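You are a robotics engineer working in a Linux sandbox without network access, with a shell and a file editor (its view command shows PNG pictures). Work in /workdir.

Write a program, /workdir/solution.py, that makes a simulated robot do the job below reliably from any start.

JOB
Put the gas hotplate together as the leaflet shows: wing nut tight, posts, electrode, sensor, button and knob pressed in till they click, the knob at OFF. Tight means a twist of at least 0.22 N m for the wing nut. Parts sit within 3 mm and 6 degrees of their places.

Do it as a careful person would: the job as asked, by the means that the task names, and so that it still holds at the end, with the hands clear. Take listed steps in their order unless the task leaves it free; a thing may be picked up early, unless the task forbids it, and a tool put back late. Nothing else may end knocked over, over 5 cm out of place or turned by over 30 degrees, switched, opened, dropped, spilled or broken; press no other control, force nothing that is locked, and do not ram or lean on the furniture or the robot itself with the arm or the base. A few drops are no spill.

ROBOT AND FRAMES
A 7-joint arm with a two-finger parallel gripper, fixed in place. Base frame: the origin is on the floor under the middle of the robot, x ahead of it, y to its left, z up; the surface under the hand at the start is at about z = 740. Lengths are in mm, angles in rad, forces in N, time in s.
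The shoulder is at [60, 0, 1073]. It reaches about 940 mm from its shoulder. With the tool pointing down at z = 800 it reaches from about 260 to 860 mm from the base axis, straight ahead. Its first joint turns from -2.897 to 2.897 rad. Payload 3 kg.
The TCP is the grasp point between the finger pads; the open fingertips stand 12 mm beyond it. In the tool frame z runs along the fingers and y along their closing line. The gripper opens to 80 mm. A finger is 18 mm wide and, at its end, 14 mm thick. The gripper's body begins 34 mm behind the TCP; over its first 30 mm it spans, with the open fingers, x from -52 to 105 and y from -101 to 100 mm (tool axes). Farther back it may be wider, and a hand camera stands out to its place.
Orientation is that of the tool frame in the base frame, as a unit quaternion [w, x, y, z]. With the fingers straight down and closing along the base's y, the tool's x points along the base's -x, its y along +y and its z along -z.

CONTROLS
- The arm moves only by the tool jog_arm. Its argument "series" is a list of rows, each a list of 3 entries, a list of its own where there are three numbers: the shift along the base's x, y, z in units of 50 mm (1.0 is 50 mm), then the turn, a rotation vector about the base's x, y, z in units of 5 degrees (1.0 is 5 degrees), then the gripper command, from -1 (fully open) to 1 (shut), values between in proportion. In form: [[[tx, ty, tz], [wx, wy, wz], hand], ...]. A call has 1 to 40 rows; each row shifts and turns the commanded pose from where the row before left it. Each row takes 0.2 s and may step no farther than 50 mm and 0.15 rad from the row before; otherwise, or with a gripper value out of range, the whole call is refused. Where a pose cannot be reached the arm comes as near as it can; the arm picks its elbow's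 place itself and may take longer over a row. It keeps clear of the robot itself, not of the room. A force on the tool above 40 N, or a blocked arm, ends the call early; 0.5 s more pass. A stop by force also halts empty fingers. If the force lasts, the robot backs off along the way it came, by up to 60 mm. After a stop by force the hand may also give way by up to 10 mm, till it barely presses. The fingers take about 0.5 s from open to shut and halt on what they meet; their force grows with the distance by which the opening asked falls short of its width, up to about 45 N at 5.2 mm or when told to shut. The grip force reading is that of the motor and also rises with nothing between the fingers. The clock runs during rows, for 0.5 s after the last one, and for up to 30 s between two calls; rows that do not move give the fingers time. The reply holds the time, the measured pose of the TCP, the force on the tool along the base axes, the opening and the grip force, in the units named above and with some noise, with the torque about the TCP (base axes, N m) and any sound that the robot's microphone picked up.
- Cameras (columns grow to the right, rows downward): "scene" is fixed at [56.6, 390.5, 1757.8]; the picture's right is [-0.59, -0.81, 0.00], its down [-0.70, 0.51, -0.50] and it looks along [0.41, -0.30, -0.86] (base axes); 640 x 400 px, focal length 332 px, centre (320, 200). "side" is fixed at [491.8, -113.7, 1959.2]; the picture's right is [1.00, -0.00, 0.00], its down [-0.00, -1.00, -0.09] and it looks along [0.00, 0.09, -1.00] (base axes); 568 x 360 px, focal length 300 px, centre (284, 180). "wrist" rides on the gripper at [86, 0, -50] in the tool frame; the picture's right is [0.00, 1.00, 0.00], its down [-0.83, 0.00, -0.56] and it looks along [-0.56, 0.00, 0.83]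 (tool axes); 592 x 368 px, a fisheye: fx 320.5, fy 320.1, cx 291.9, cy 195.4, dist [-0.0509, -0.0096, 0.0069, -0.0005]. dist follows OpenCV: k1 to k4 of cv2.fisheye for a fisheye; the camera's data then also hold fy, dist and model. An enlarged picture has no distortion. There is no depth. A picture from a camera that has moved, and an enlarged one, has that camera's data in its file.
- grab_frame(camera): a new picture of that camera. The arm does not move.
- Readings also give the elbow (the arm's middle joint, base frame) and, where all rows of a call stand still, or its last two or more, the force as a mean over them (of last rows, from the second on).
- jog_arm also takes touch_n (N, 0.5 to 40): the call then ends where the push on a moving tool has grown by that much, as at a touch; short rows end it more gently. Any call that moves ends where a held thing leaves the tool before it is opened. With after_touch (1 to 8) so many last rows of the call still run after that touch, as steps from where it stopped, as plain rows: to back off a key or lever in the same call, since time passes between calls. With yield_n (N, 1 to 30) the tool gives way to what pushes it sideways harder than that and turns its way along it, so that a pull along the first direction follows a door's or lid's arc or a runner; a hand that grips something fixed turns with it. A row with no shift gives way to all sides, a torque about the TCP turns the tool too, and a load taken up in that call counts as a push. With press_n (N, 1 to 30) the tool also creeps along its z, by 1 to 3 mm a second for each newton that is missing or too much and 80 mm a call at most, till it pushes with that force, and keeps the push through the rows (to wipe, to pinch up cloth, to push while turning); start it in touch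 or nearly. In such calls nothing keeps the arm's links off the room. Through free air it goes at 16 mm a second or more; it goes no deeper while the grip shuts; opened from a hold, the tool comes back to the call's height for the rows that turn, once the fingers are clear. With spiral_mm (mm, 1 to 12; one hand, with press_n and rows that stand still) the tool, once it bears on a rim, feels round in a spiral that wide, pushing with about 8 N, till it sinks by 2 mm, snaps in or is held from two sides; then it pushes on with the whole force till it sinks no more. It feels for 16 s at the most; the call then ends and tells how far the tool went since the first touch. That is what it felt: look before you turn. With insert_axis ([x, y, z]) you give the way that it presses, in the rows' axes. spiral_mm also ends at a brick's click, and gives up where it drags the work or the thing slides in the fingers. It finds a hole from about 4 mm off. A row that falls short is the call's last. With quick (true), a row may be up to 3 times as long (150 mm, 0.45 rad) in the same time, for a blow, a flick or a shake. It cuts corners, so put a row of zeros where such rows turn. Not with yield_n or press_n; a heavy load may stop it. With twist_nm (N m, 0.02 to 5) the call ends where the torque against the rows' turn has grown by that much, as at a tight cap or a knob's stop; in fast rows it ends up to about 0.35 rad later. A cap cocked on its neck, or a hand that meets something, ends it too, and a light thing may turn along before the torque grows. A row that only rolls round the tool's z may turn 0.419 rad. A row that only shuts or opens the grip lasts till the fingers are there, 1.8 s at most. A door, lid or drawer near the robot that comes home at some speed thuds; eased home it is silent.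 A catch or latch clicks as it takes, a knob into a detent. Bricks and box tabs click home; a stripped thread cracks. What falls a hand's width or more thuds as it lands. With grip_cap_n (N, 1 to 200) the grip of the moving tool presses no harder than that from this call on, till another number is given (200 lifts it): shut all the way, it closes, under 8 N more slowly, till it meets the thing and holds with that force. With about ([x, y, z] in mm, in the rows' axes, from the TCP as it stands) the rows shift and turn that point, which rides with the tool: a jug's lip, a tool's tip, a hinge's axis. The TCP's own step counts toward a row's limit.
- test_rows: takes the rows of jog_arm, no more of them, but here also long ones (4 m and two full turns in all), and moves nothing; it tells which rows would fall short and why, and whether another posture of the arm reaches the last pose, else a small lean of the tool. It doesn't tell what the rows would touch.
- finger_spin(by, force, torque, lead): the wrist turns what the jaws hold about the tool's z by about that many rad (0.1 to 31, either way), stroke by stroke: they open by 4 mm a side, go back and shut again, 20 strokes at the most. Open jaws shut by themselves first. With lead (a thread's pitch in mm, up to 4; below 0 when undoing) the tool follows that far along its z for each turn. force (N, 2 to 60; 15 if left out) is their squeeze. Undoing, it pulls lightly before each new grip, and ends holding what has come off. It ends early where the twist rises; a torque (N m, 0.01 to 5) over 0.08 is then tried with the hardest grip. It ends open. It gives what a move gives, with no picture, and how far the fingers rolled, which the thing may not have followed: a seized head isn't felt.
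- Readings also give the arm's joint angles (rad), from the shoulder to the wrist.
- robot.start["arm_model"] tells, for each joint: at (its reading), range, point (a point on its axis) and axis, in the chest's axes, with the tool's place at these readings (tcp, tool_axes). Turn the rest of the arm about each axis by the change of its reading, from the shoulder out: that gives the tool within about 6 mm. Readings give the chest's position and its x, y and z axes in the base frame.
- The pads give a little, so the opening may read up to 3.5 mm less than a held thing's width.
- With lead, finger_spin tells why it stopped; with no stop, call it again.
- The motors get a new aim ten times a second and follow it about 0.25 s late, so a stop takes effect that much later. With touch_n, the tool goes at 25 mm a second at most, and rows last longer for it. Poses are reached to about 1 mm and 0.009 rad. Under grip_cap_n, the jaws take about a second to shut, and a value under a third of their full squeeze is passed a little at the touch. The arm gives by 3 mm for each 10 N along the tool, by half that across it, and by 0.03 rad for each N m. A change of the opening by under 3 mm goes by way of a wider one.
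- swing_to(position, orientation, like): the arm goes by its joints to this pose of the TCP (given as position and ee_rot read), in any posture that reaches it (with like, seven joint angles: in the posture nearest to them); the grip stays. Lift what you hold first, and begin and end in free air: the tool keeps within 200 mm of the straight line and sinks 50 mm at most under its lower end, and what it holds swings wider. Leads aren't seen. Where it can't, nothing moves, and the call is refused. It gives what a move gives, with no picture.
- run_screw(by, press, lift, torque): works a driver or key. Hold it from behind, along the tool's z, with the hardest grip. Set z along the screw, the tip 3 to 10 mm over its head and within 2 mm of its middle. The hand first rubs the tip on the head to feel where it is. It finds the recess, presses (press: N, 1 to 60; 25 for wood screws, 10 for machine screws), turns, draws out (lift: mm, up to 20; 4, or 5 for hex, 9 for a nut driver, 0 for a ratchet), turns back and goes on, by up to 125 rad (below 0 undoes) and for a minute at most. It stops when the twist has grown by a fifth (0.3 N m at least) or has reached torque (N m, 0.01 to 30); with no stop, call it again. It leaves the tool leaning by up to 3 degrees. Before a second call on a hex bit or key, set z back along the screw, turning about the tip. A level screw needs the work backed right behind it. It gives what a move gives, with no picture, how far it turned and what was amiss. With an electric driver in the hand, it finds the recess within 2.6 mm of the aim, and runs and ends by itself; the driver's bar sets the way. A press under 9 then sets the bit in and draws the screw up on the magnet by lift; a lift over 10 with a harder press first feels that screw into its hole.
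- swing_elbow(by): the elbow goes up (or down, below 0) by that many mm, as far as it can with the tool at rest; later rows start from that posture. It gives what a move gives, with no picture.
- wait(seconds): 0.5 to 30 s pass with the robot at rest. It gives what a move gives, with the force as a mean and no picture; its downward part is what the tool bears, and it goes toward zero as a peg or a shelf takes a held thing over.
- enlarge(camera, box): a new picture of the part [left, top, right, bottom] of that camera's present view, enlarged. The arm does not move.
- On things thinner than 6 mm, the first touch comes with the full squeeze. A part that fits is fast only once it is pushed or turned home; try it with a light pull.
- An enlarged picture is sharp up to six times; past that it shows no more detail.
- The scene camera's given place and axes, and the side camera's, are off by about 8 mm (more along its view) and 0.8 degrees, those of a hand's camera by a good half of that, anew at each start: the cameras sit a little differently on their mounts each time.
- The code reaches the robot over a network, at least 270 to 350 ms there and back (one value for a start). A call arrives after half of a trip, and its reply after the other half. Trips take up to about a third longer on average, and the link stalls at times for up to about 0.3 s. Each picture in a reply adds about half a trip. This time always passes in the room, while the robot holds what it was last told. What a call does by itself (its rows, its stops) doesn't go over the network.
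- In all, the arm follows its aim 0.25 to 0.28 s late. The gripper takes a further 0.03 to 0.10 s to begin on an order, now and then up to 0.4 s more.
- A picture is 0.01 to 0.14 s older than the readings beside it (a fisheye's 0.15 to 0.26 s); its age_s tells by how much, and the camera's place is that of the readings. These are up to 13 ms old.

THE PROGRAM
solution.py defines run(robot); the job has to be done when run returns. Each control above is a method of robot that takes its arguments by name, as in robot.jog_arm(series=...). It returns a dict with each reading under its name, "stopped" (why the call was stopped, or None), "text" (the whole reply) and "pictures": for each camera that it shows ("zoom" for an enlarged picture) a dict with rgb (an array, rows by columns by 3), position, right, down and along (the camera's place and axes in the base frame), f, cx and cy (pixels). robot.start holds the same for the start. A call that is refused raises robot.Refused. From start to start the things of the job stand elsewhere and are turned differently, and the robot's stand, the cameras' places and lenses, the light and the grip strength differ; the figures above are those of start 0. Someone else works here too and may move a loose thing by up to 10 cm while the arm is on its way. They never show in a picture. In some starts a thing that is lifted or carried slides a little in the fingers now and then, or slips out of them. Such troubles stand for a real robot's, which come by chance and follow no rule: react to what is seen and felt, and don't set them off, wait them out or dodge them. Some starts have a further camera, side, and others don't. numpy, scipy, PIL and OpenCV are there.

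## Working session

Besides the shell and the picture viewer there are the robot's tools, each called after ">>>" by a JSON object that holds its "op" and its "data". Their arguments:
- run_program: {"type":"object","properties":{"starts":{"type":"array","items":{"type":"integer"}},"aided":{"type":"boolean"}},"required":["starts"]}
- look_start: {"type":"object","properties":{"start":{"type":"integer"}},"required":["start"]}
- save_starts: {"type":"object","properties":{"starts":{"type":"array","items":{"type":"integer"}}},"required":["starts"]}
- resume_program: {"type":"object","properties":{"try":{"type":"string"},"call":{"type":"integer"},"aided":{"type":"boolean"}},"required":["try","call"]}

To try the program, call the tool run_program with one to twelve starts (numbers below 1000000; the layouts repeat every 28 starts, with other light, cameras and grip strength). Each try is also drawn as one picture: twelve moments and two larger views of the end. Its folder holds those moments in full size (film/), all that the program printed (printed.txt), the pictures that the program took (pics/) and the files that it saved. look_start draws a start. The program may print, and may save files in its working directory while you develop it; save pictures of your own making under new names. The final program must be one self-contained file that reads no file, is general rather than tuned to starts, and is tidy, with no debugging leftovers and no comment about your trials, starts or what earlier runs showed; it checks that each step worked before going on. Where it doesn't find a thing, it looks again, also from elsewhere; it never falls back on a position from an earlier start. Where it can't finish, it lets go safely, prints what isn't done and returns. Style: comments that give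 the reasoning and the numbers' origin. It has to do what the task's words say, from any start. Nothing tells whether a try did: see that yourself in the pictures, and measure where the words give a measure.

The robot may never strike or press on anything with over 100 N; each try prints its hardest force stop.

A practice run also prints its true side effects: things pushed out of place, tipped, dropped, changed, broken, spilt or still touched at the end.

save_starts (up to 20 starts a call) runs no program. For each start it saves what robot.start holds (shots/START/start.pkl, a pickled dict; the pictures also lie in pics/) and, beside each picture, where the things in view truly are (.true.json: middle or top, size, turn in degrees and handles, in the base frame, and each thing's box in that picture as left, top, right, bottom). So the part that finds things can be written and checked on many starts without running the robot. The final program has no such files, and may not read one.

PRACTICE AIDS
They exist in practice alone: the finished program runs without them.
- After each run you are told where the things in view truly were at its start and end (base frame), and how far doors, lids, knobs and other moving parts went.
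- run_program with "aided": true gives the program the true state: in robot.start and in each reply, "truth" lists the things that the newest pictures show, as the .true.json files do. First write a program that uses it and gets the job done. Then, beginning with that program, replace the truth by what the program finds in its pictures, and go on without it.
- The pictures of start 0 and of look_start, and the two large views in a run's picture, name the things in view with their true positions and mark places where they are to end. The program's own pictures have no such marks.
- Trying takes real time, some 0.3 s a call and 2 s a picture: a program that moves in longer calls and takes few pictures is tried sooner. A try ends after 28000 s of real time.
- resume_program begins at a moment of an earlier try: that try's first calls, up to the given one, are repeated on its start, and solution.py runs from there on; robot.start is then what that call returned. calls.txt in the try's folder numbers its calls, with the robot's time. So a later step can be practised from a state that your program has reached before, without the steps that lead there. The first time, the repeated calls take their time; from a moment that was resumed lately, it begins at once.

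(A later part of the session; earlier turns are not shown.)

View /tmp/a.png

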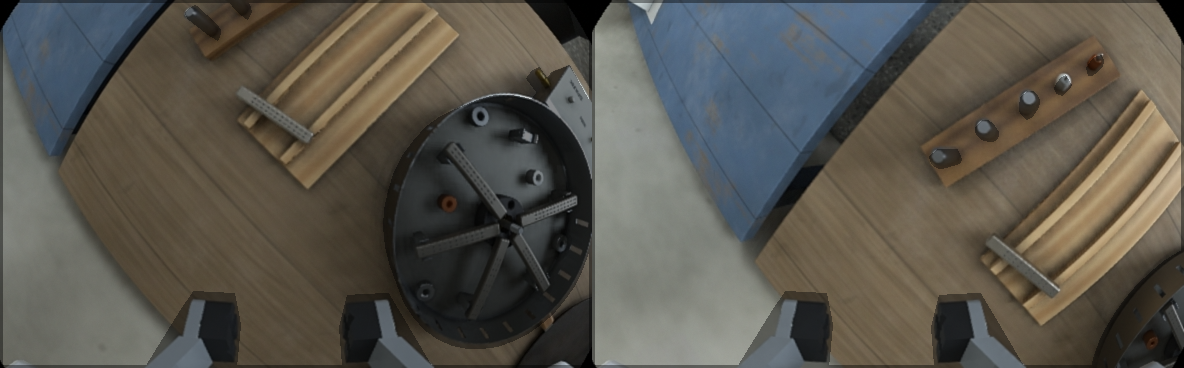

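```bash
cd /workdir; cat dev/src/10_geometry* dev/src/20_planner* dev/src/30_hand*
```

```text
from collections import namedtuple
from functools import partial

import cv2
import numpy as np
from scipy import ndimage
from scipy.spatial.transform import Rotation

X, Y, Z = np.eye(3)
TABLE = 740.0  # height of the work surface, as the task gives it


class Trouble(Exception):
    """A step did not work; its caller looks again and retries, or gives up."""


# ---------------------------------------------------------------- geometry
# Poses are 4 x 4 matrices in mm; angles are in degrees unless said otherwise.

def move(x=0.0, y=0.0, z=0.0):
    pose = np.eye(4)
    pose[:3, 3] = x, y, z
    return pose


def turn(axis, degrees):
    pose = np.eye(4)
    pose[:3, :3] = cv2.Rodrigues(np.radians(degrees) * np.asarray(axis, float))[0]
    return pose


def twist(six):
    """The pose of a shift (mm) and a rotation vector (degrees)."""
    return move(*six[:3]) @ turn(six[3:6], 1.0)


def upright(x, y, z, yaw=0.0):
    return move(x, y, z) @ turn(Z, yaw)


def pointing_down(yaw=0.0, pitch=0.0, roll=0.0):
    """Tool orientation; at yaw 0 the camera is on the -x side, and pitch raises it."""
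    return turn(Z, yaw) @ turn(Y, pitch) @ turn(X, roll) @ np.diag([-1.0, 1.0, -1.0, 1.0])


def carry(pose, points):
    """Points through one pose, or through each of a stack of poses."""
    points = np.asarray(points, float)
    if pose.ndim == 2:
        return points @ pose[:3, :3].T + pose[:3, 3]
    return points @ pose[:, :3, :3].transpose(0, 2, 1) + pose[:, None, :3, 3]


def inverse(pose):
    return np.linalg.inv(pose)


def length(vectors):
    return np.linalg.norm(vectors, axis=-1)


def unit(vectors):
    return vectors / (length(vectors)[..., None] + 1e-9)


def polar(radius, bearing):
    return radius * np.cos(np.radians(bearing)), radius * np.sin(np.radians(bearing))


def yaw_of(pose):
    return np.degrees(np.arctan2(pose[1, 0], pose[0, 0]))


def tilt_of(pose):
    return np.degrees(np.arccos(np.clip(pose[2, 2], -1, 1)))


def wrapped(degrees, period=360):
    return (degrees + period / 2) % period - period / 2


def difference(goal, pose):
    """Shift (mm) and rotation vector (degrees), in base axes, from pose to goal."""
    spin = Rotation.from_matrix(goal[:3, :3] @ pose[:3, :3].T).as_rotvec()
    return goal[:3, 3] - pose[:3, 3], np.degrees(spin)


def shell(low, high, spacing):
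    """Points on the faces of a box."""
    axes = [np.linspace(a, b, int(np.ceil((b - a) / spacing)) + 1) for a, b in zip(low, high)]
    faces = []
    for k in range(3):
        ends = [axis[[0, -1]] if j == k else axis for j, axis in enumerate(axes)]
        faces.append(np.stack(np.meshgrid(*ends), -1).reshape(-1, 3))
    return np.unique(np.concatenate(faces), axis=0)


# ---------------------------------------------------------------- kinematics and clearance

class Kinematics:
    """Forward and inverse kinematics of the arm model, for many postures at once."""

    def __init__(self, start):
        model = start["arm_model"]
        chest = move(*start["chest position"])
        chest[:3, :3] = np.array(start["chest axes"]).T
        self.zero = np.array(model["at"])
        self.low, self.high = np.array(model["range"]).T
        self.points = carry(chest, model["point"])
        self.axes = unit(np.array(model["axis"]) @ chest[:3, :3].T)
        tool = move(*model["tcp"])
        tool[:3, :3] = Rotation.from_matrix(np.array(model["tool_axes"]).T).as_matrix()
        self.tool = chest @ tool

    def forward(self, q):
        """Tool poses, and the point and the axis of each joint."""
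        pose = np.tile(np.eye(4), (len(q), 1, 1))
        points, axes = [], []
        for point, axis, angle in zip(self.points, self.axes, (q - self.zero).T):
            points.append(pose[:, :3, :3] @ point + pose[:, :3, 3])
            axes.append(pose[:, :3, :3] @ axis)
            cross = np.cross(np.eye(3), axis)
            joint = np.tile(np.eye(4), (len(q), 1, 1))
            joint[:, :3, :3] += (np.sin(angle)[:, None, None] * cross
                                 + (1 - np.cos(angle))[:, None, None] * (cross @ cross))
            joint[:, :3, 3] = point - joint[:, :3, :3] @ point
            pose = pose @ joint
        return pose @ self.tool, np.stack(points, 1), np.stack(axes, 1)

    def jacobian(self, q):
        """Tool poses and Jacobians, with 300 mm weighed like one radian."""
        pose, points, axes = self.forward(q)
        linear = np.cross(axes, pose[:, None, :3, 3] - points) / 300
        return pose, np.concatenate([linear, axes], 2).transpose(0, 2, 1)

    def solve(self, goals, q, rounds=40, relax=0.25):
        """Damped least squares from q; the spare freedom backs away from the joints' ends."""
        q = np.array(q, float)
        for k in range(rounds + 1):
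            pose, jac = self.jacobian(q)
            spin = Rotation.from_matrix(goals[:, :3, :3] @ pose[:, :3, :3].transpose(0, 2, 1))
            error = np.hstack([(goals[:, :3, 3] - pose[:, :3, 3]) / 300, spin.as_rotvec()])
            if k == rounds:
                return q, length(error) < 0.004
            wish = 2 * (np.maximum(self.low + 0.6 - q, 0) - np.maximum(q - self.high + 0.6, 0))
            wish[:, 2] -= 0.4 * q[:, 2]  # keeps the elbow up
            wish *= relax if k < rounds - 6 else 0
            rest = error[..., None] - jac @ wish[..., None]
            square = jac @ jac.transpose(0, 2, 1) + 2e-3 * np.eye(6)
            step = wish + (jac.transpose(0, 2, 1) @ np.linalg.solve(square, rest))[..., 0]
            step *= np.minimum(1, 0.5 / (np.abs(step).max(1, keepdims=True) + 1e-9))
            q = np.clip(q + step, self.low, self.high)

    def strain(self, q):
        """Cost of a posture: near a joint's end, near a singular one, or with the elbow low."""
        room = np.minimum(q - self.low, self.high - q).min(1)
        agility = np.linalg.svd(self.jacobian(q)[1], compute_uv=False)[:, -1]
        cost = 12 * np.maximum(0.45 - room, 0) + 20 * np.maximum(0.25 - agility, 0) + 0.5 * q[:, 2] ** 2
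        return np.where((room > 0.08) & (agility > 0.07), cost, np.inf)

    def postures(self, goals):
        """The best of a few elbow-up postures for each pose, and its cost (inf: out of reach)."""
        offset = goals[:, :3, 3] - 200 * goals[:, :3, 2] - self.points[0]
        bearing = np.arctan2(offset[:, 1], offset[:, 0])
        yaw = np.arctan2(goals[:, 1, 0] * -1 - goals[:, 0, 1], goals[:, 1, 1] - goals[:, 0, 0])
        middle = (self.low[6] + self.high[6]) / 2
        seeds = []
        for swivel, extra in ((0, 0), (0.7, 0.7), (-0.7, -0.7)):
            q = np.tile([0, 0.2, swivel, 1.9, 0, 1.0, 0], (len(goals), 1))
            q[:, 0] = bearing - 0.8 * swivel
            q[:, 6] = middle + wrapped(bearing - yaw + extra - middle, 2 * np.pi)
            seeds.append(np.clip(q, self.low, self.high))
        q, solved = self.solve(np.tile(goals, (3, 1, 1)), np.concatenate(seeds))
        cost = np.where(solved, self.strain(q), np.inf).reshape(3, -1)
        best, each = cost.argmin(0), np.arange(len(goals))
        return q.reshape(3, -1, 7)[best, each], cost[best, each]

    def spare_reach(self, goals):
        """How much farther the arm could stretch at each pose, whatever the joints' ends."""
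        shoulder, elbow, wrist = self.points[[1, 3, 5]]
        offset, seen = carry(inverse(self.tool), wrist), carry(inverse(goals), shoulder[None])[:, 0]
        needed = np.hypot(length(seen[:, :2]) - length(offset[:2]), seen[:, 2] - offset[2])
        return length(elbow - shoulder) + length(wrist - elbow) - needed

    def links(self, q):
        """Tool poses, and points on the undersides of balls that cover the forearm and the wrist."""
        pose, points, axes = self.forward(q)
        elbow, wrist = points[:, 3], points[:, 5]
        balls = [elbow + t * (wrist - elbow) for t in (0, 0.35, 0.7, 1)]
        balls += [wrist + side * axes[:, 5] for side in (-70, 70)]
        balls += [pose[:, :3, 3] - back * pose[:, :3, 2] for back in (130, 200, 250)]
        bowl = [(*polar(55 * np.cos(dip), bearing), -55 * np.sin(dip))
                for dip, step in ((0, 30), (0.55, 36), (1.1, 72), (1.57, 360)) for bearing in range(0, 360, step)]
        return pose, (np.stack(balls, 1)[:, :, None] + bowl).reshape(len(q), -1, 3)


# The gripper's body, its flange, the bracket behind and the camera in the tool frame: the task's
# figures, refined by touching the table's edge with each side.
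PALM = np.concatenate([shell((-17, -96, -42), (17, 96, -34), 8), shell((-21, -101, -70), (21, 101, -42), 10),
                       shell((-24, -101, -100), (24, 101, -70), 15), shell((-30, -50, -110), (30, 50, -70), 15),
                       shell((-52, -16, -105), (-21, 16, -43), 10),
                       shell((21, -16, -60), (100, 16, -47), 8), shell((30, -14, -100), (109, 14, -62), 12)])
# A finger is 18 x 14 mm at the tip and 21 x 26 mm at the root.
FINGER = shell((-9, 0, -34), (9, 14, 12), 4.7)
FINGER[:, :2] *= 1 + (12 - FINGER[:, 2:]) / (320, 54)
TIP = FINGER[FINGER[:, 2] == 12]


def finger_points(opening, finger=FINGER):
    """Both fingers at this opening, or at each of several."""
    points = finger + np.multiply.outer(opening, Y)[..., None, :] / 2
    return np.concatenate([points, points * [1, -1, 1]], -2)


class HeightMap:
    """The highest thing over each 2 mm cell; hands come and go vertically, so that suffices."""
    CELL, CORNER, SIZE = 2.0, np.array([-300.0, -1200.0]), (800, 1200)

    def __init__(self):
        self.heights = np.full(self.SIZE, TABLE, np.float32)
        self.grown = {}

    def cells(self, points):
        index = np.rint((points[..., :2] - self.CORNER) / self.CELL).astype(np.int32)
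        return np.clip(index[..., 0], 0, self.SIZE[0] - 1), np.clip(index[..., 1], 0, self.SIZE[1] - 1)

    def add(self, points):
        np.maximum.at(self.heights, self.cells(points), points[:, 2])

    def places(self):
        return np.dstack([np.indices(self.SIZE).transpose(1, 2, 0) * self.CELL + self.CORNER, self.heights])

    def under(self, points):
        return self.heights[self.cells(points)]

    def headroom(self, points, aside):
        """For each set of points: its least height above all that is within that distance to the side."""
        if aside not in self.grown:
            size = 2 * int(round(aside / self.CELL)) + 1
            self.grown[aside] = cv2.dilate(self.heights, cv2.getStructuringElement(cv2.MORPH_ELLIPSE, (size, size)))
        return (points[..., 2] - self.grown[aside][self.cells(points)]).min(-1)

    def clears(self, points, aside, above):
        return self.headroom(points, aside) >= above

    def crowding(self, poses, opening):
        """Cost of the hand's nearness to things at each pose (inf: too near)."""
        fingers = carry(poses, finger_points(opening))
        cost = np.where(self.clears(fingers, 2, 0.8), 2.0 * ~self.clears(fingers, 4, 0.8), np.inf)
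        free = np.isfinite(cost)
        if free.any():
            palm = carry(poses[free], PALM)
            extra = 3.0 * ~self.clears(palm, 10, 7) + 1.0 * ~self.clears(palm, 20, 7)
            cost[free] += np.where(self.clears(palm, 6, 3), extra, np.inf)
        return cost


# ---------------------------------------------------------------- motion

class Hand:
    """The robot's controls, with the pose that it was last told to take."""

    def __init__(self, robot):
        self.robot = robot
        self.kin = Kinematics(robot.start)
        self.opening = 80.0  # as commanded
        self.load = None  # points of the held thing in the tool frame
        self.held_width = 0.0
        self.snapped = False
        self.note(robot.start)
        self.aim = self.pose

    def note(self, reply):
        w, x, y, z = reply["ee_rot"]
        self.pose = move(*reply["position"])
        self.pose[:3, :3] = Rotation.from_quat([x, y, z, w]).as_matrix()
        self.q = np.array(reply["joint angles"])
        self.width = reply["width"]
        self.force = np.array(reply.get("mean force", reply["wrist_force"]))
        self.snapped |= any(line.startswith("heard") and "snap" in line for line in reply["text"].split("\n"))
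        if self.load is not None and self.width < self.held_width - 4:
            self.load = None
            self.aim = self.pose
            raise Trouble("the part slipped out of the fingers")
        return reply

    def rows(self, goals, step, settle):
        """Rows along straight lines through the goals: step mm and step / 6 degrees each at most."""
        rows, start, grip = [], self.aim, 1 - self.opening / 40
        for goal in goals:
            shift, spin = difference(goal, start)
            count = int(np.ceil(max(length(shift) / step, length(spin) / min(8, max(step / 6, 2)), 1e-6)))
            rows += [[(shift / count / 50).tolist(), (spin / count / 5).tolist(), grip]] * count
            start = goal
        return rows + [[[0, 0, 0], [0, 0, 0], grip]] * settle

    def go(self, *goals, step=40, settle=0, **options):
        """Moves in straight lines; True if it got there without a stop."""
        rows = self.rows(goals, step, settle)
        for first in range(0, len(rows), 40):
            reply = self.note(self.robot.jog_arm(series=rows[first:first + 40], **options))
            short = "out of reach" in reply["text"] and length(difference(goals[-1], self.pose)[0]) > 3
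            if reply["stopped"] or (short and first + 40 >= len(rows)):
                self.aim = self.pose
                return False
        self.aim = self.pose if "press_n" in options else goals[-1]
        return True

    def rise(self, height, **options):
        return self.go(move(z=height) @ self.aim, **options)

    def set_opening(self, opening, **options):
        self.opening = float(np.clip(opening, 0, 80))
        self.go(self.aim, settle=1, **options)

    def release(self, opening):
        self.load = None
        self.set_opening(opening)

    def path_is_free(self, world, start, end):
        """Is the straight line in joint space well clear, for the hand, its load and the arm?"""
        count = int(np.abs(end - start).max() / 0.04) + 3
        poses, balls = self.kin.links(np.linspace(start, end, count))
        parts = [PALM[::3], finger_points(max(self.width, self.opening))[::5]]
        points = np.concatenate(parts + ([] if self.load is None else [self.load]))
        return world.clears(carry(poses, points), 20, 20).all() and world.clears(balls, 20, 20).all()

    def swing(self, goal, q):
        """One joint move; halved where swing_to's bounds (200 mm aside, 50 mm down) might bend it."""
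        places = self.kin.forward(np.linspace(self.q, q, 9))[0][:, :3, 3]
        aside = length(places - np.linspace(places[0], places[-1], 9)).max()
        if aside < 150 and places[:, 2].min() > min(places[0, 2], places[-1, 2]) - 35:
            x, y, z, w = Rotation.from_matrix(goal[:3, :3]).as_quat().tolist()
            try:
                reply = self.note(self.robot.swing_to(position=goal[:3, 3].tolist(),
                                                      orientation=[w, x, y, z], like=q.tolist()))
                self.aim = self.pose if reply["stopped"] else goal
                if reply["stopped"]:
                    raise Trouble("the arm was stopped on its way")
                return
            except self.robot.Refused:
                if np.abs(q - self.q).max() < 0.5:  # so short that a straight move is much the same
                    return self.reach(goal)
        half = (self.q + q) / 2
        self.swing(self.kin.forward(half[None])[0][0], half)
        self.swing(goal, q)

    def reach(self, *goals, **options):
        if not self.go(*goals, **options):
            raise Trouble("the hand did not get there")

    def travel(self, world, goal, q):
        """Goes up, across by the joints and down to goal, no higher than the things ask for."""
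        ups = np.array([0, 30, 60, 100, 150, 210, 280])
        lifted = []
        for pose, posture in ((self.pose, self.q), (goal, q)):
            chain = [posture]
            for up in ups[1:]:
                higher, solved = self.kin.solve((move(z=up) @ pose)[None], chain[-1][None], 10, 0)
                if not solved[0]:
                    break
                chain.append(higher[0])
            lifted.append([(up, posture) for up, posture in zip(ups, chain)
                           if self.path_is_free(world, posture, posture)])
        routes = sorted(((a, b) for a in lifted[0] for b in lifted[1]), key=lambda r: r[0][0] + r[1][0])
        for (up, start), (over, end) in routes:
            if self.path_is_free(world, start, end):
                if up and not self.rise(up, step=25):
                    raise Trouble("the hand could not rise")
                self.swing(move(z=over) @ goal, end)
                if over and not self.go(goal, step=25):
                    raise Trouble("the hand could not come down")
                return
        raise Trouble("there is no free way")

    def rate(self, world, poses, opening):
        """Postures and costs for working at these poses and coming down on them from above."""
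        cost = world.crowding(poses, np.minimum(opening, 80))
        q = np.zeros((len(poses), 7))
        free = np.isfinite(cost)
        if free.any():
            q[free], strain = self.kin.postures(poses[free])
            above, solved = self.kin.solve(move(z=70) @ poses[free], q[free], 10, 0)
            clear = world.clears(self.kin.links(q[free])[1], 10, 10)
            cost[free] += np.where(solved & clear, np.maximum(strain, self.kin.strain(above)), np.inf)
        return q, cost
```

```bash
cd /workdir; cat dev/src/40_vision* dev/src/50_drum*
```

```text
# ---------------------------------------------------------------- pictures and outline fitting

class View:
    """One wrist picture, with the camera's pose corrected for how it sits on its mount."""

    def __init__(self, picture, mount, hand):
        # Beyond about twice the camera's own scale, an enlargement only makes edges softer.
        scale = min(1, np.ceil(640 / picture["f"] * 16) / 16)
        self.lens = {key: value * scale if key in ("f", "cx", "cy") else value for key, value in picture.items()}
        self.rgb = cv2.resize(np.asarray(picture["rgb"]), None, fx=scale, fy=scale, interpolation=cv2.INTER_AREA)
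        # The square root evens out contrast between dark and bright parts.
        self.tone = cv2.GaussianBlur(16 * np.sqrt(self.rgb.astype(np.float32) + 8), (0, 0), 0.7)
        logs = np.log(cv2.GaussianBlur(self.rgb.astype(np.float32), (0, 0), 0.9) + 4)
        # Coolness, brightness and redness; ratios of colours are the same in light and in shadow.
        self.hues = logs @ np.float32([[-1, 0, 1], [0, 1, 0], [1, -1, 0]]).T
        u, _, vt = np.linalg.svd(np.array([picture["right"], picture["down"], picture["along"]]).T)
        self.nominal = move(*picture["position"])
        self.nominal[:3, :3] = u @ vt
        self.pose = self.nominal @ mount
        self.tool = hand.pose
        self.open = np.zeros(self.rgb.shape[:2], np.uint8)
        self.open[3:-3, 3:-3] = 1
        for finger in np.split(finger_points(hand.width - 2) * [1.15, 1.03, 1], 2):
            self.hide(carry(hand.pose, finger))

    def hide(self, points):
        """Marks what these points enclose in the picture as not to be trusted."""
        hull = cv2.convexHull(np.rint(np.clip(self.project(points), -3000, 3000)).astype(np.int32))
        cv2.fillConvexPoly(self.open, hull, 0)

    def project(self, points):
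        x, y, z = np.moveaxis((points - self.pose[:3, 3]) @ self.pose[:3, :3], -1, 0)
        lens = self.lens
        if "dist" in lens:
            radius = np.hypot(x, y) + 1e-9
            angle = np.minimum(np.arctan2(radius, z), 1.5)
            scale = angle * np.polyval([*lens["dist"][::-1], 1], angle ** 2) / radius
        else:
            scale = 1 / np.maximum(z, 1e-3)
        return np.stack([lens["cx"] - 0.5 + lens["f"] * scale * x,
                         lens["cy"] - 0.5 + lens.get("fy", lens["f"]) * scale * y], -1)

    def sample(self, image, pixels):
        flat = np.clip(pixels, -9, 2000).astype(np.float32).reshape(-1, pixels.shape[-2], 2)
        found = cv2.remap(image, flat, None, cv2.INTER_LINEAR, borderMode=cv2.BORDER_REPLICATE)
        return found.reshape(pixels.shape[:-1] + image.shape[2:])

    def colours(self, points):
        """Coolness, brightness and redness at these points, and which of them are in view."""
        pixels = self.project(points)
        return self.sample(self.hues, pixels), self.sample(self.open, pixels) > 0

    def edges(self, points, tangents, reach, tint):
        """Edges across an outline: its pixels and normals, and each edge's offset and weight.

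        With a tint (weights for the hues), only edges with more of that on their left count.
        """
        pixels = self.project(points)
        along = unit(self.project(points + 0.3 * tangents) - pixels)
        normals = along[:, ::-1] * [-1, 1]
        steps = np.arange(-reach - 1, reach + 1.01, 0.5)
        across = pixels[:, None] + steps[:, None] * normals[:, None]
        image = self.tone if tint is None else self.hues
        profile = sum(self.sample(image, across + k * along[:, None]) for k in (-1.2, 0, 1.2)) / 3
        fall = profile[:, :-2] - profile[:, 2:]
        slope = length(fall) if tint is None else np.maximum(300 * fall @ tint, 0)
        before, here, after = slope[:, :-2], slope[:, 1:-1], slope[:, 2:]
        peak = (here > before) & (here >= after)
        offsets = steps[2:-2] + peak * 0.25 * (before - after) / np.minimum(before - 2 * here + after, -1e-6)
        # Slopes under 12 levels a pixel are mostly grain of the wood or of the picture.
        weights = peak * here ** 2 / (here ** 2 + 12 ** 2) * np.sqrt(here / 30)
        seen = self.sample(self.open, pixels) > 0
        return pixels[seen], normals[seen], offsets[seen], weights[seen], seen


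# Tints: what sets a thing off from the wooden table.
STEEL, DARK, GREY, WARM, BRASS, RED, BRIGHT = np.float32(
    [(1, 0.3, 0), (1, -0.3, 0), (1, 0, 0), (-1, 0, 0), (-0.7, 0.1, -0.6), (0, 0, 0.7), (0, 0.7, 0)])


def circle(x, y, z, radius, count=24, first=0.0, last=360.0):
    """An outline: rows of a point and its tangent."""
    angles = np.radians(first + (np.arange(count) + 0.5) / count * (last - first))
    cos, sin, zero = np.cos(angles), np.sin(angles), 0 * angles
    return np.stack([x + radius * cos, y + radius * sin, z + zero, -sin, cos, zero], 1)


def segment(start, end, count=8):
    start, end = np.asarray(start, float), np.asarray(end, float)
    share = (np.arange(count)[:, None] + 0.5) / count
    return np.hstack([start + share * (end - start), np.tile(unit(end - start), (count, 1))])


def polygon(corners, count=8):
    return np.vstack([segment(a, b, count) for a, b in zip(corners, np.roll(corners, -1, 0))])


def rectangle(x0, x1, y0, y1, z, count=8):
    return polygon([(x0, y0, z), (x1, y0, z), (x1, y1, z), (x0, y1, z)], count)


def silhouette(eye, radius, low, high, foot=True):
    """An upright cylinder as seen from the eye, anticlockwise: its two flanks and its ends."""
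    bearing, distance = np.degrees(np.arctan2(eye[1], eye[0])), np.hypot(eye[0], eye[1])
    half = np.degrees(np.arccos(min(radius / distance, 1)))
    near, far = (bearing - half, bearing + half), (bearing + half, bearing + 360 - half)
    parts = [circle(0, 0, high, radius, 12, *(far if eye[2] > high else near[::-1]))]
    if distance > 1.5 * radius and distance > 0.1 * eye[2]:
        left, right = (polar(radius, side) for side in near)
        parts += [segment((*right, low), (*right, high)), segment((*left, high), (*left, low))]
        if foot:
            parts.append(circle(0, 0, low, radius, 8, *(near if eye[2] > low else far[::-1])))
    return np.vstack(parts)


def placed(pose, outline):
    return np.hstack([carry(pose, outline[:, :3]), outline[:, 3:] @ pose[:3, :3].T])


def reverse(outline):
    return outline * [1, 1, 1, -1, -1, -1]


def box_edges(eye, low, high, rounding, creases=False, spacing=6.0):
    """The silhouette of a box with rounded edges; with creases, also the edges between lit faces."""
    centre, core = np.add(low, high) / 2, np.subtract(high, low) / 2 - rounding
    axes, lines = np.eye(3), []
    for k in range(3):
        i, j = (k + 1) % 3, (k + 2) % 3
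        for a, b in ((1, 1), (1, -1), (-1, 1), (-1, -1)):
            first, second = a * axes[i], b * axes[j]
            middle = centre + first * core[i] + second * core[j]
            u, v = (eye - middle) @ first, (eye - middle) @ second
            if u * v < 0 or (creases and u > 0):
                middle = middle + rounding * unit(abs(v) * first + abs(u) * second if u * v < 0 else first + second)
                count = int(np.clip(2 * core[k] / spacing, 4, 30))
                lines.append(segment(middle - core[k] * axes[k], middle + core[k] * axes[k], count))
    return np.vstack(lines)


def behind_box(eye, points, low, high):
    """Which points does a box hide from the eye?"""
    with np.errstate(divide="ignore", invalid="ignore"):
        hits = (np.array([low, high])[:, None] - points) / (eye - points)
    return np.maximum(hits.min(0).max(1), 0) < np.minimum(hits.max(0).min(1), 1)


FLAT = (30, 30, 0.01, 0.01, 0.01, 20)  # how far a thing lying on a known level may differ from the guess
FINE = (6, 4, 2.5, 1.5, 1, 0.7)


def fit(views, outline, pose, slack=FLAT, sigmas=FINE, tint=None, mount=None):
    """Moves a pose until its outline lies on edges in all views.

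    outline(eye) gives the edges that can be seen from there, in the thing's own frame.
    Each point is drawn to the edges within about sigma pixels, with sigma shrinking.
    Returns the pose and the share of the outline that found an edge; with a mount
    given, that is adjusted as well and returned third.
    """
    spread = np.r_[slack, (8, 8, 8, 1, 1, 1)][:6 if mount is None else 12]
    total, support = np.zeros(len(spread)), 0.0
    for sigma in sigmas:
        rows = []
        for view in views:
            points, tangents = np.hsplit(placed(pose, outline(carry(inverse(pose), view.pose[:3, 3]))), 2)
            pixels, normals, offsets, weights, seen = view.edges(points, tangents, np.ceil(2.5 * sigma + 1), tint)
            points = points[seen]
            pull = np.stack([((view.project(points + 0.1 * axis) - pixels) * normals).sum(1) * 10
                             for axis in (X, Y, Z)], 1)
            frames = [(pose, 1)] + ([] if mount is None else [(view.pose, -1)])
            jac = [sign * part @ frame[:3, :3] for frame, sign in frames
                   for part in (pull, np.radians(np.cross(points - frame[:3, 3], pull)))]
            rows.append((np.hstack(jac), offsets, weights))
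        jac, offsets, weights = (np.concatenate(part) for part in zip(*rows))
        if len(jac) < 8:
            support = 0.0
            break
        change = np.zeros(len(spread))
        for _ in range(6):
            near = weights * np.exp(-0.5 * ((offsets - (jac @ change)[:, None]) / sigma) ** 2)
            mass = near.sum(1)
            target, trust = (near * offsets).sum(1) / (mass + 1e-9), mass / (mass + 0.15)
            normal = (jac.T * trust) @ jac / sigma ** 2 + np.diag(spread ** -2.0)
            change = np.linalg.solve(normal, (jac.T * trust) @ target / sigma ** 2 - total / spread ** 2)
        total, support, pose = total + change, trust.mean(), pose @ twist(change)
        if mount is not None:
            mount = mount @ twist(change[6:])
            for view in views:
                view.pose = view.nominal @ mount
    return (pose, support) if mount is None else (pose, support, mount)


def spot(view, shape, tint, yaws, centre, reach, cell=2.0, least=0.33):
    """Poses near centre where a level outline lies on edges of its tint, the best first.

    The picture is redrawn as if seen from straight above, at the outline's height, and the
    outline is laid on it everywhere, at each of the yaws.
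    """
    steps = np.arange(-reach, reach + cell, cell)
    x, y = np.meshgrid(centre[0] + steps, centre[1] + steps)
    hues, seen = view.colours(np.stack([x, y, np.full(x.shape, TABLE + shape[0, 2])], -1))
    shade = cv2.GaussianBlur(hues @ tint, (0, 0), 0.9)
    slopes = np.array([cv2.Sobel(shade, -1, 1, 0), cv2.Sobel(shade, -1, 0, 1)]) / 8
    slopes *= ndimage.binary_erosion(seen, iterations=2) / np.hypot(np.hypot(*slopes), 0.03)
    scores = []
    for yaw in yaws:
        rows = placed(turn(Z, yaw), shape)
        index = np.rint(rows[:, :2] / cell).astype(int)
        half = np.abs(index).max(0)
        score = 0
        for slope, inward in zip(slopes, (-rows[:, 4], rows[:, 3])):
            kernel = np.zeros(2 * half[::-1] + 1, np.float32)
            np.add.at(kernel, tuple((index + half).T[::-1]), inward / len(rows))
            score = score + cv2.filter2D(slope, -1, kernel, borderType=cv2.BORDER_CONSTANT)
        scores.append(score)
    best, which = np.max(scores, 0), np.argmax(scores, 0)
    peaks = np.nonzero((best >= ndimage.maximum_filter(best, int(24 / cell))) & (best > least))
    found = [(best[k], upright(x[k], y[k], TABLE, yaws[which[k]])) for k in zip(*peaks)]
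    return sorted(found, key=lambda f: -f[0])


# The wrist camera in the tool frame, from the task's figures.
CAMERA = move(86, 0, -50) @ turn(Y, -34.15) @ turn(Z, 90)


class Eye:
    """Takes wrist pictures from chosen sides."""

    def __init__(self, hand):
        self.hand = hand
        self.mount = np.eye(4)

    def picture(self, target=None, radius=None):
        """The whole picture, or an enlarged one that holds a ball of that radius round the target."""
        robot = self.hand.robot
        if target is None:
            return View(robot.grab_frame(camera="wrist")["pictures"]["wrist"], self.mount, self.hand)
        lens = robot.start["pictures"]["wrist"]
        x, y, z = carry(inverse(self.hand.pose @ CAMERA @ self.mount), target)
        scale = lens["f"] * np.arctan2(np.hypot(x, y), z) / (np.hypot(x, y) + 1e-9)
        height, width = lens["rgb"].shape[:2]
        half = int(np.clip(lens["f"] * np.arctan2(radius, length(np.array([x, y, z]))), 50, height // 2 - 1))
        u = int(np.clip(lens["cx"] + scale * x, half, width - half))
        v = int(np.clip(lens["cy"] + scale * y, half, height - half))
        reply = robot.enlarge(camera="wrist", box=[u - half, v - half, u + half, v + half])
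        return View(reply["pictures"]["zoom"], self.mount, self.hand)

    def aim(self, world, target, distance, sides, yaws=range(0, 360, 20), blind=False):
        """Points the camera at the target from the first of these sides that is easy and has a free view.

        A side is a bearing and a tilt off the vertical. Returns the one taken.
        """
        best = None
        for rank, (bearing, tilt) in enumerate(sides):
            frame = move(*target) @ turn((*polar(1, bearing + 90), 0), tilt)
            if not (blind or world.clears(carry(frame, np.outer(np.arange(30, distance, 4), Z)), 4, 0)):
                continue
            back = move(*(-CAMERA[:3, 3] - distance * CAMERA[:3, 2]))
            poses = np.array([frame @ pointing_down(yaw, 34.15) @ back for yaw in yaws])
            q, cost = self.hand.kin.postures(poses)
            cost += 0.5 * length(q - self.hand.q) + rank
            for k in np.argsort(cost):
                if cost[k] < (best[0] if best else np.inf) and self.hand.path_is_free(world, q[k], q[k]):
                    best = cost[k], poses[k], q[k], (bearing, tilt)
            if best and best[0] < rank + 2.5:
                break
        if not best:
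            raise Trouble("the camera cannot be brought there")
        self.hand.travel(world, best[1], best[2])
        return best[3]


# ---------------------------------------------------------------- the drum
# Sizes of all parts were measured in close-ups. The drum's frame stands on the table under
# its stud, with x pointing away from the control box; heights count from the table.

WHITE_SOCKET, COPPER_SOCKET = polar(72, 180), polar(72, -60)
POST_SOCKETS = [polar(118, bearing) for bearing in (0, -120, 120)]
ARM_BEARINGS = (30, -30, 90, -90, 150, -150)
SPARK_STEM, VALVE_SHAFT = (-172.5, -34.0), (-172.5, 25.0)
RIM = circle(0, 0, 77, 133.5, 72)
PANEL = rectangle(-211.5, -142.2, -61.5, 61.5, 59.2, 12)


def drum_outline(eye):
    """Rim, control panel and the mouths of those sockets that the wall does not hide."""
    parts = [circle(*WHITE_SOCKET, 40.4, 9, 16), circle(*WHITE_SOCKET, 39.9, 3.5, 10),
             circle(*COPPER_SOCKET, 40.4, 9, 16), circle(*COPPER_SOCKET, 39.9, 2.5, 10)]
    for socket in POST_SOCKETS:
        parts += [circle(*socket, 34, 11, 16), circle(*socket, 33.5, 4.1, 10)]
    inside = np.vstack(parts + [PANEL])
    at_rim = inside[:, :3] + (eye - inside[:, :3]) * (77 - inside[:, 2:3]) / (eye[2] - inside[:, 2:3])
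    visible = (length(at_rim[:, :2]) < 133) == (length(inside[:, :2]) < 133)
    return np.vstack([inside[visible], RIM[::2]])


def spot_drum(view):
    """The drum in a wide picture: a rim-sized ring with a white panel beside it; or None."""
    panel = shell((-203, -53, 59), (-150, 53, 59), 12)
    found = []
    for _, guess in spot(view, circle(0, 0, 77, 133.5, 200), GREY, [0], (600, 0), 800, 2.5, 0.15)[:6]:
        poses = np.array([guess @ turn(Z, yaw) for yaw in range(0, 360, 2)])
        hues, seen = view.colours(carry(poses, panel))
        whiteness = ndimage.gaussian_filter1d((hues @ [1, 1, 0] * seen).mean(1), 1.5, mode="wrap")
        found.append(fit([view], drum_outline, poses[whiteness.argmax()], sigmas=(3, 2, 1.5, 1, 0.7)))
    pose, support = max(found, key=lambda f: f[1], default=(None, 0))
    return pose if support > 0.4 else None


def column(radius, low, high, inner=0.0):
    """Points on an upright cylinder, or on a tube."""
    points = shell((-radius, -radius, low), (radius, radius, high), 1.4)
    points[:, :2] *= np.minimum(1, radius / (length(points[:, :2]) + 1e-9))[:, None]
    return points[length(points[:, :2]) >= inner]


# Wall, floor, stud, control box, gas nipple, saddles, sockets and stems.
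DRUM_SOLID = np.vstack(
    [column(136, 78, 78, 132), column(133, 23, 23), column(5, 88, 88),
     shell((-212, -62, 60), (-130, 62, 60), 1.4), shell((-172, -86, 45), (-158, -60, 45), 1.4)]
    + [carry(turn(Z, bearing), shell((94, -13, 66), (108, 13, 66), 1.4)) for bearing in ARM_BEARINGS]
    + [column(10, 42, 42) + (*socket, 0) for socket in (WHITE_SOCKET, COPPER_SOCKET)]
    + [column(11, 36, 36) + (*socket, 0) for socket in POST_SOCKETS]
    + [column(5, 73, 73) + (*stem, 0) for stem in (SPARK_STEM, VALVE_SHAFT)])
DRUM_HULLS = (np.vstack([circle(0, 0, z, 137, 40)[:, :3] for z in (10, 79)]),
              shell((-214, -64, 15), (-130, 64, 61), 200), shell((-174, -90, 28), (-156, -60, 47), 200))
```

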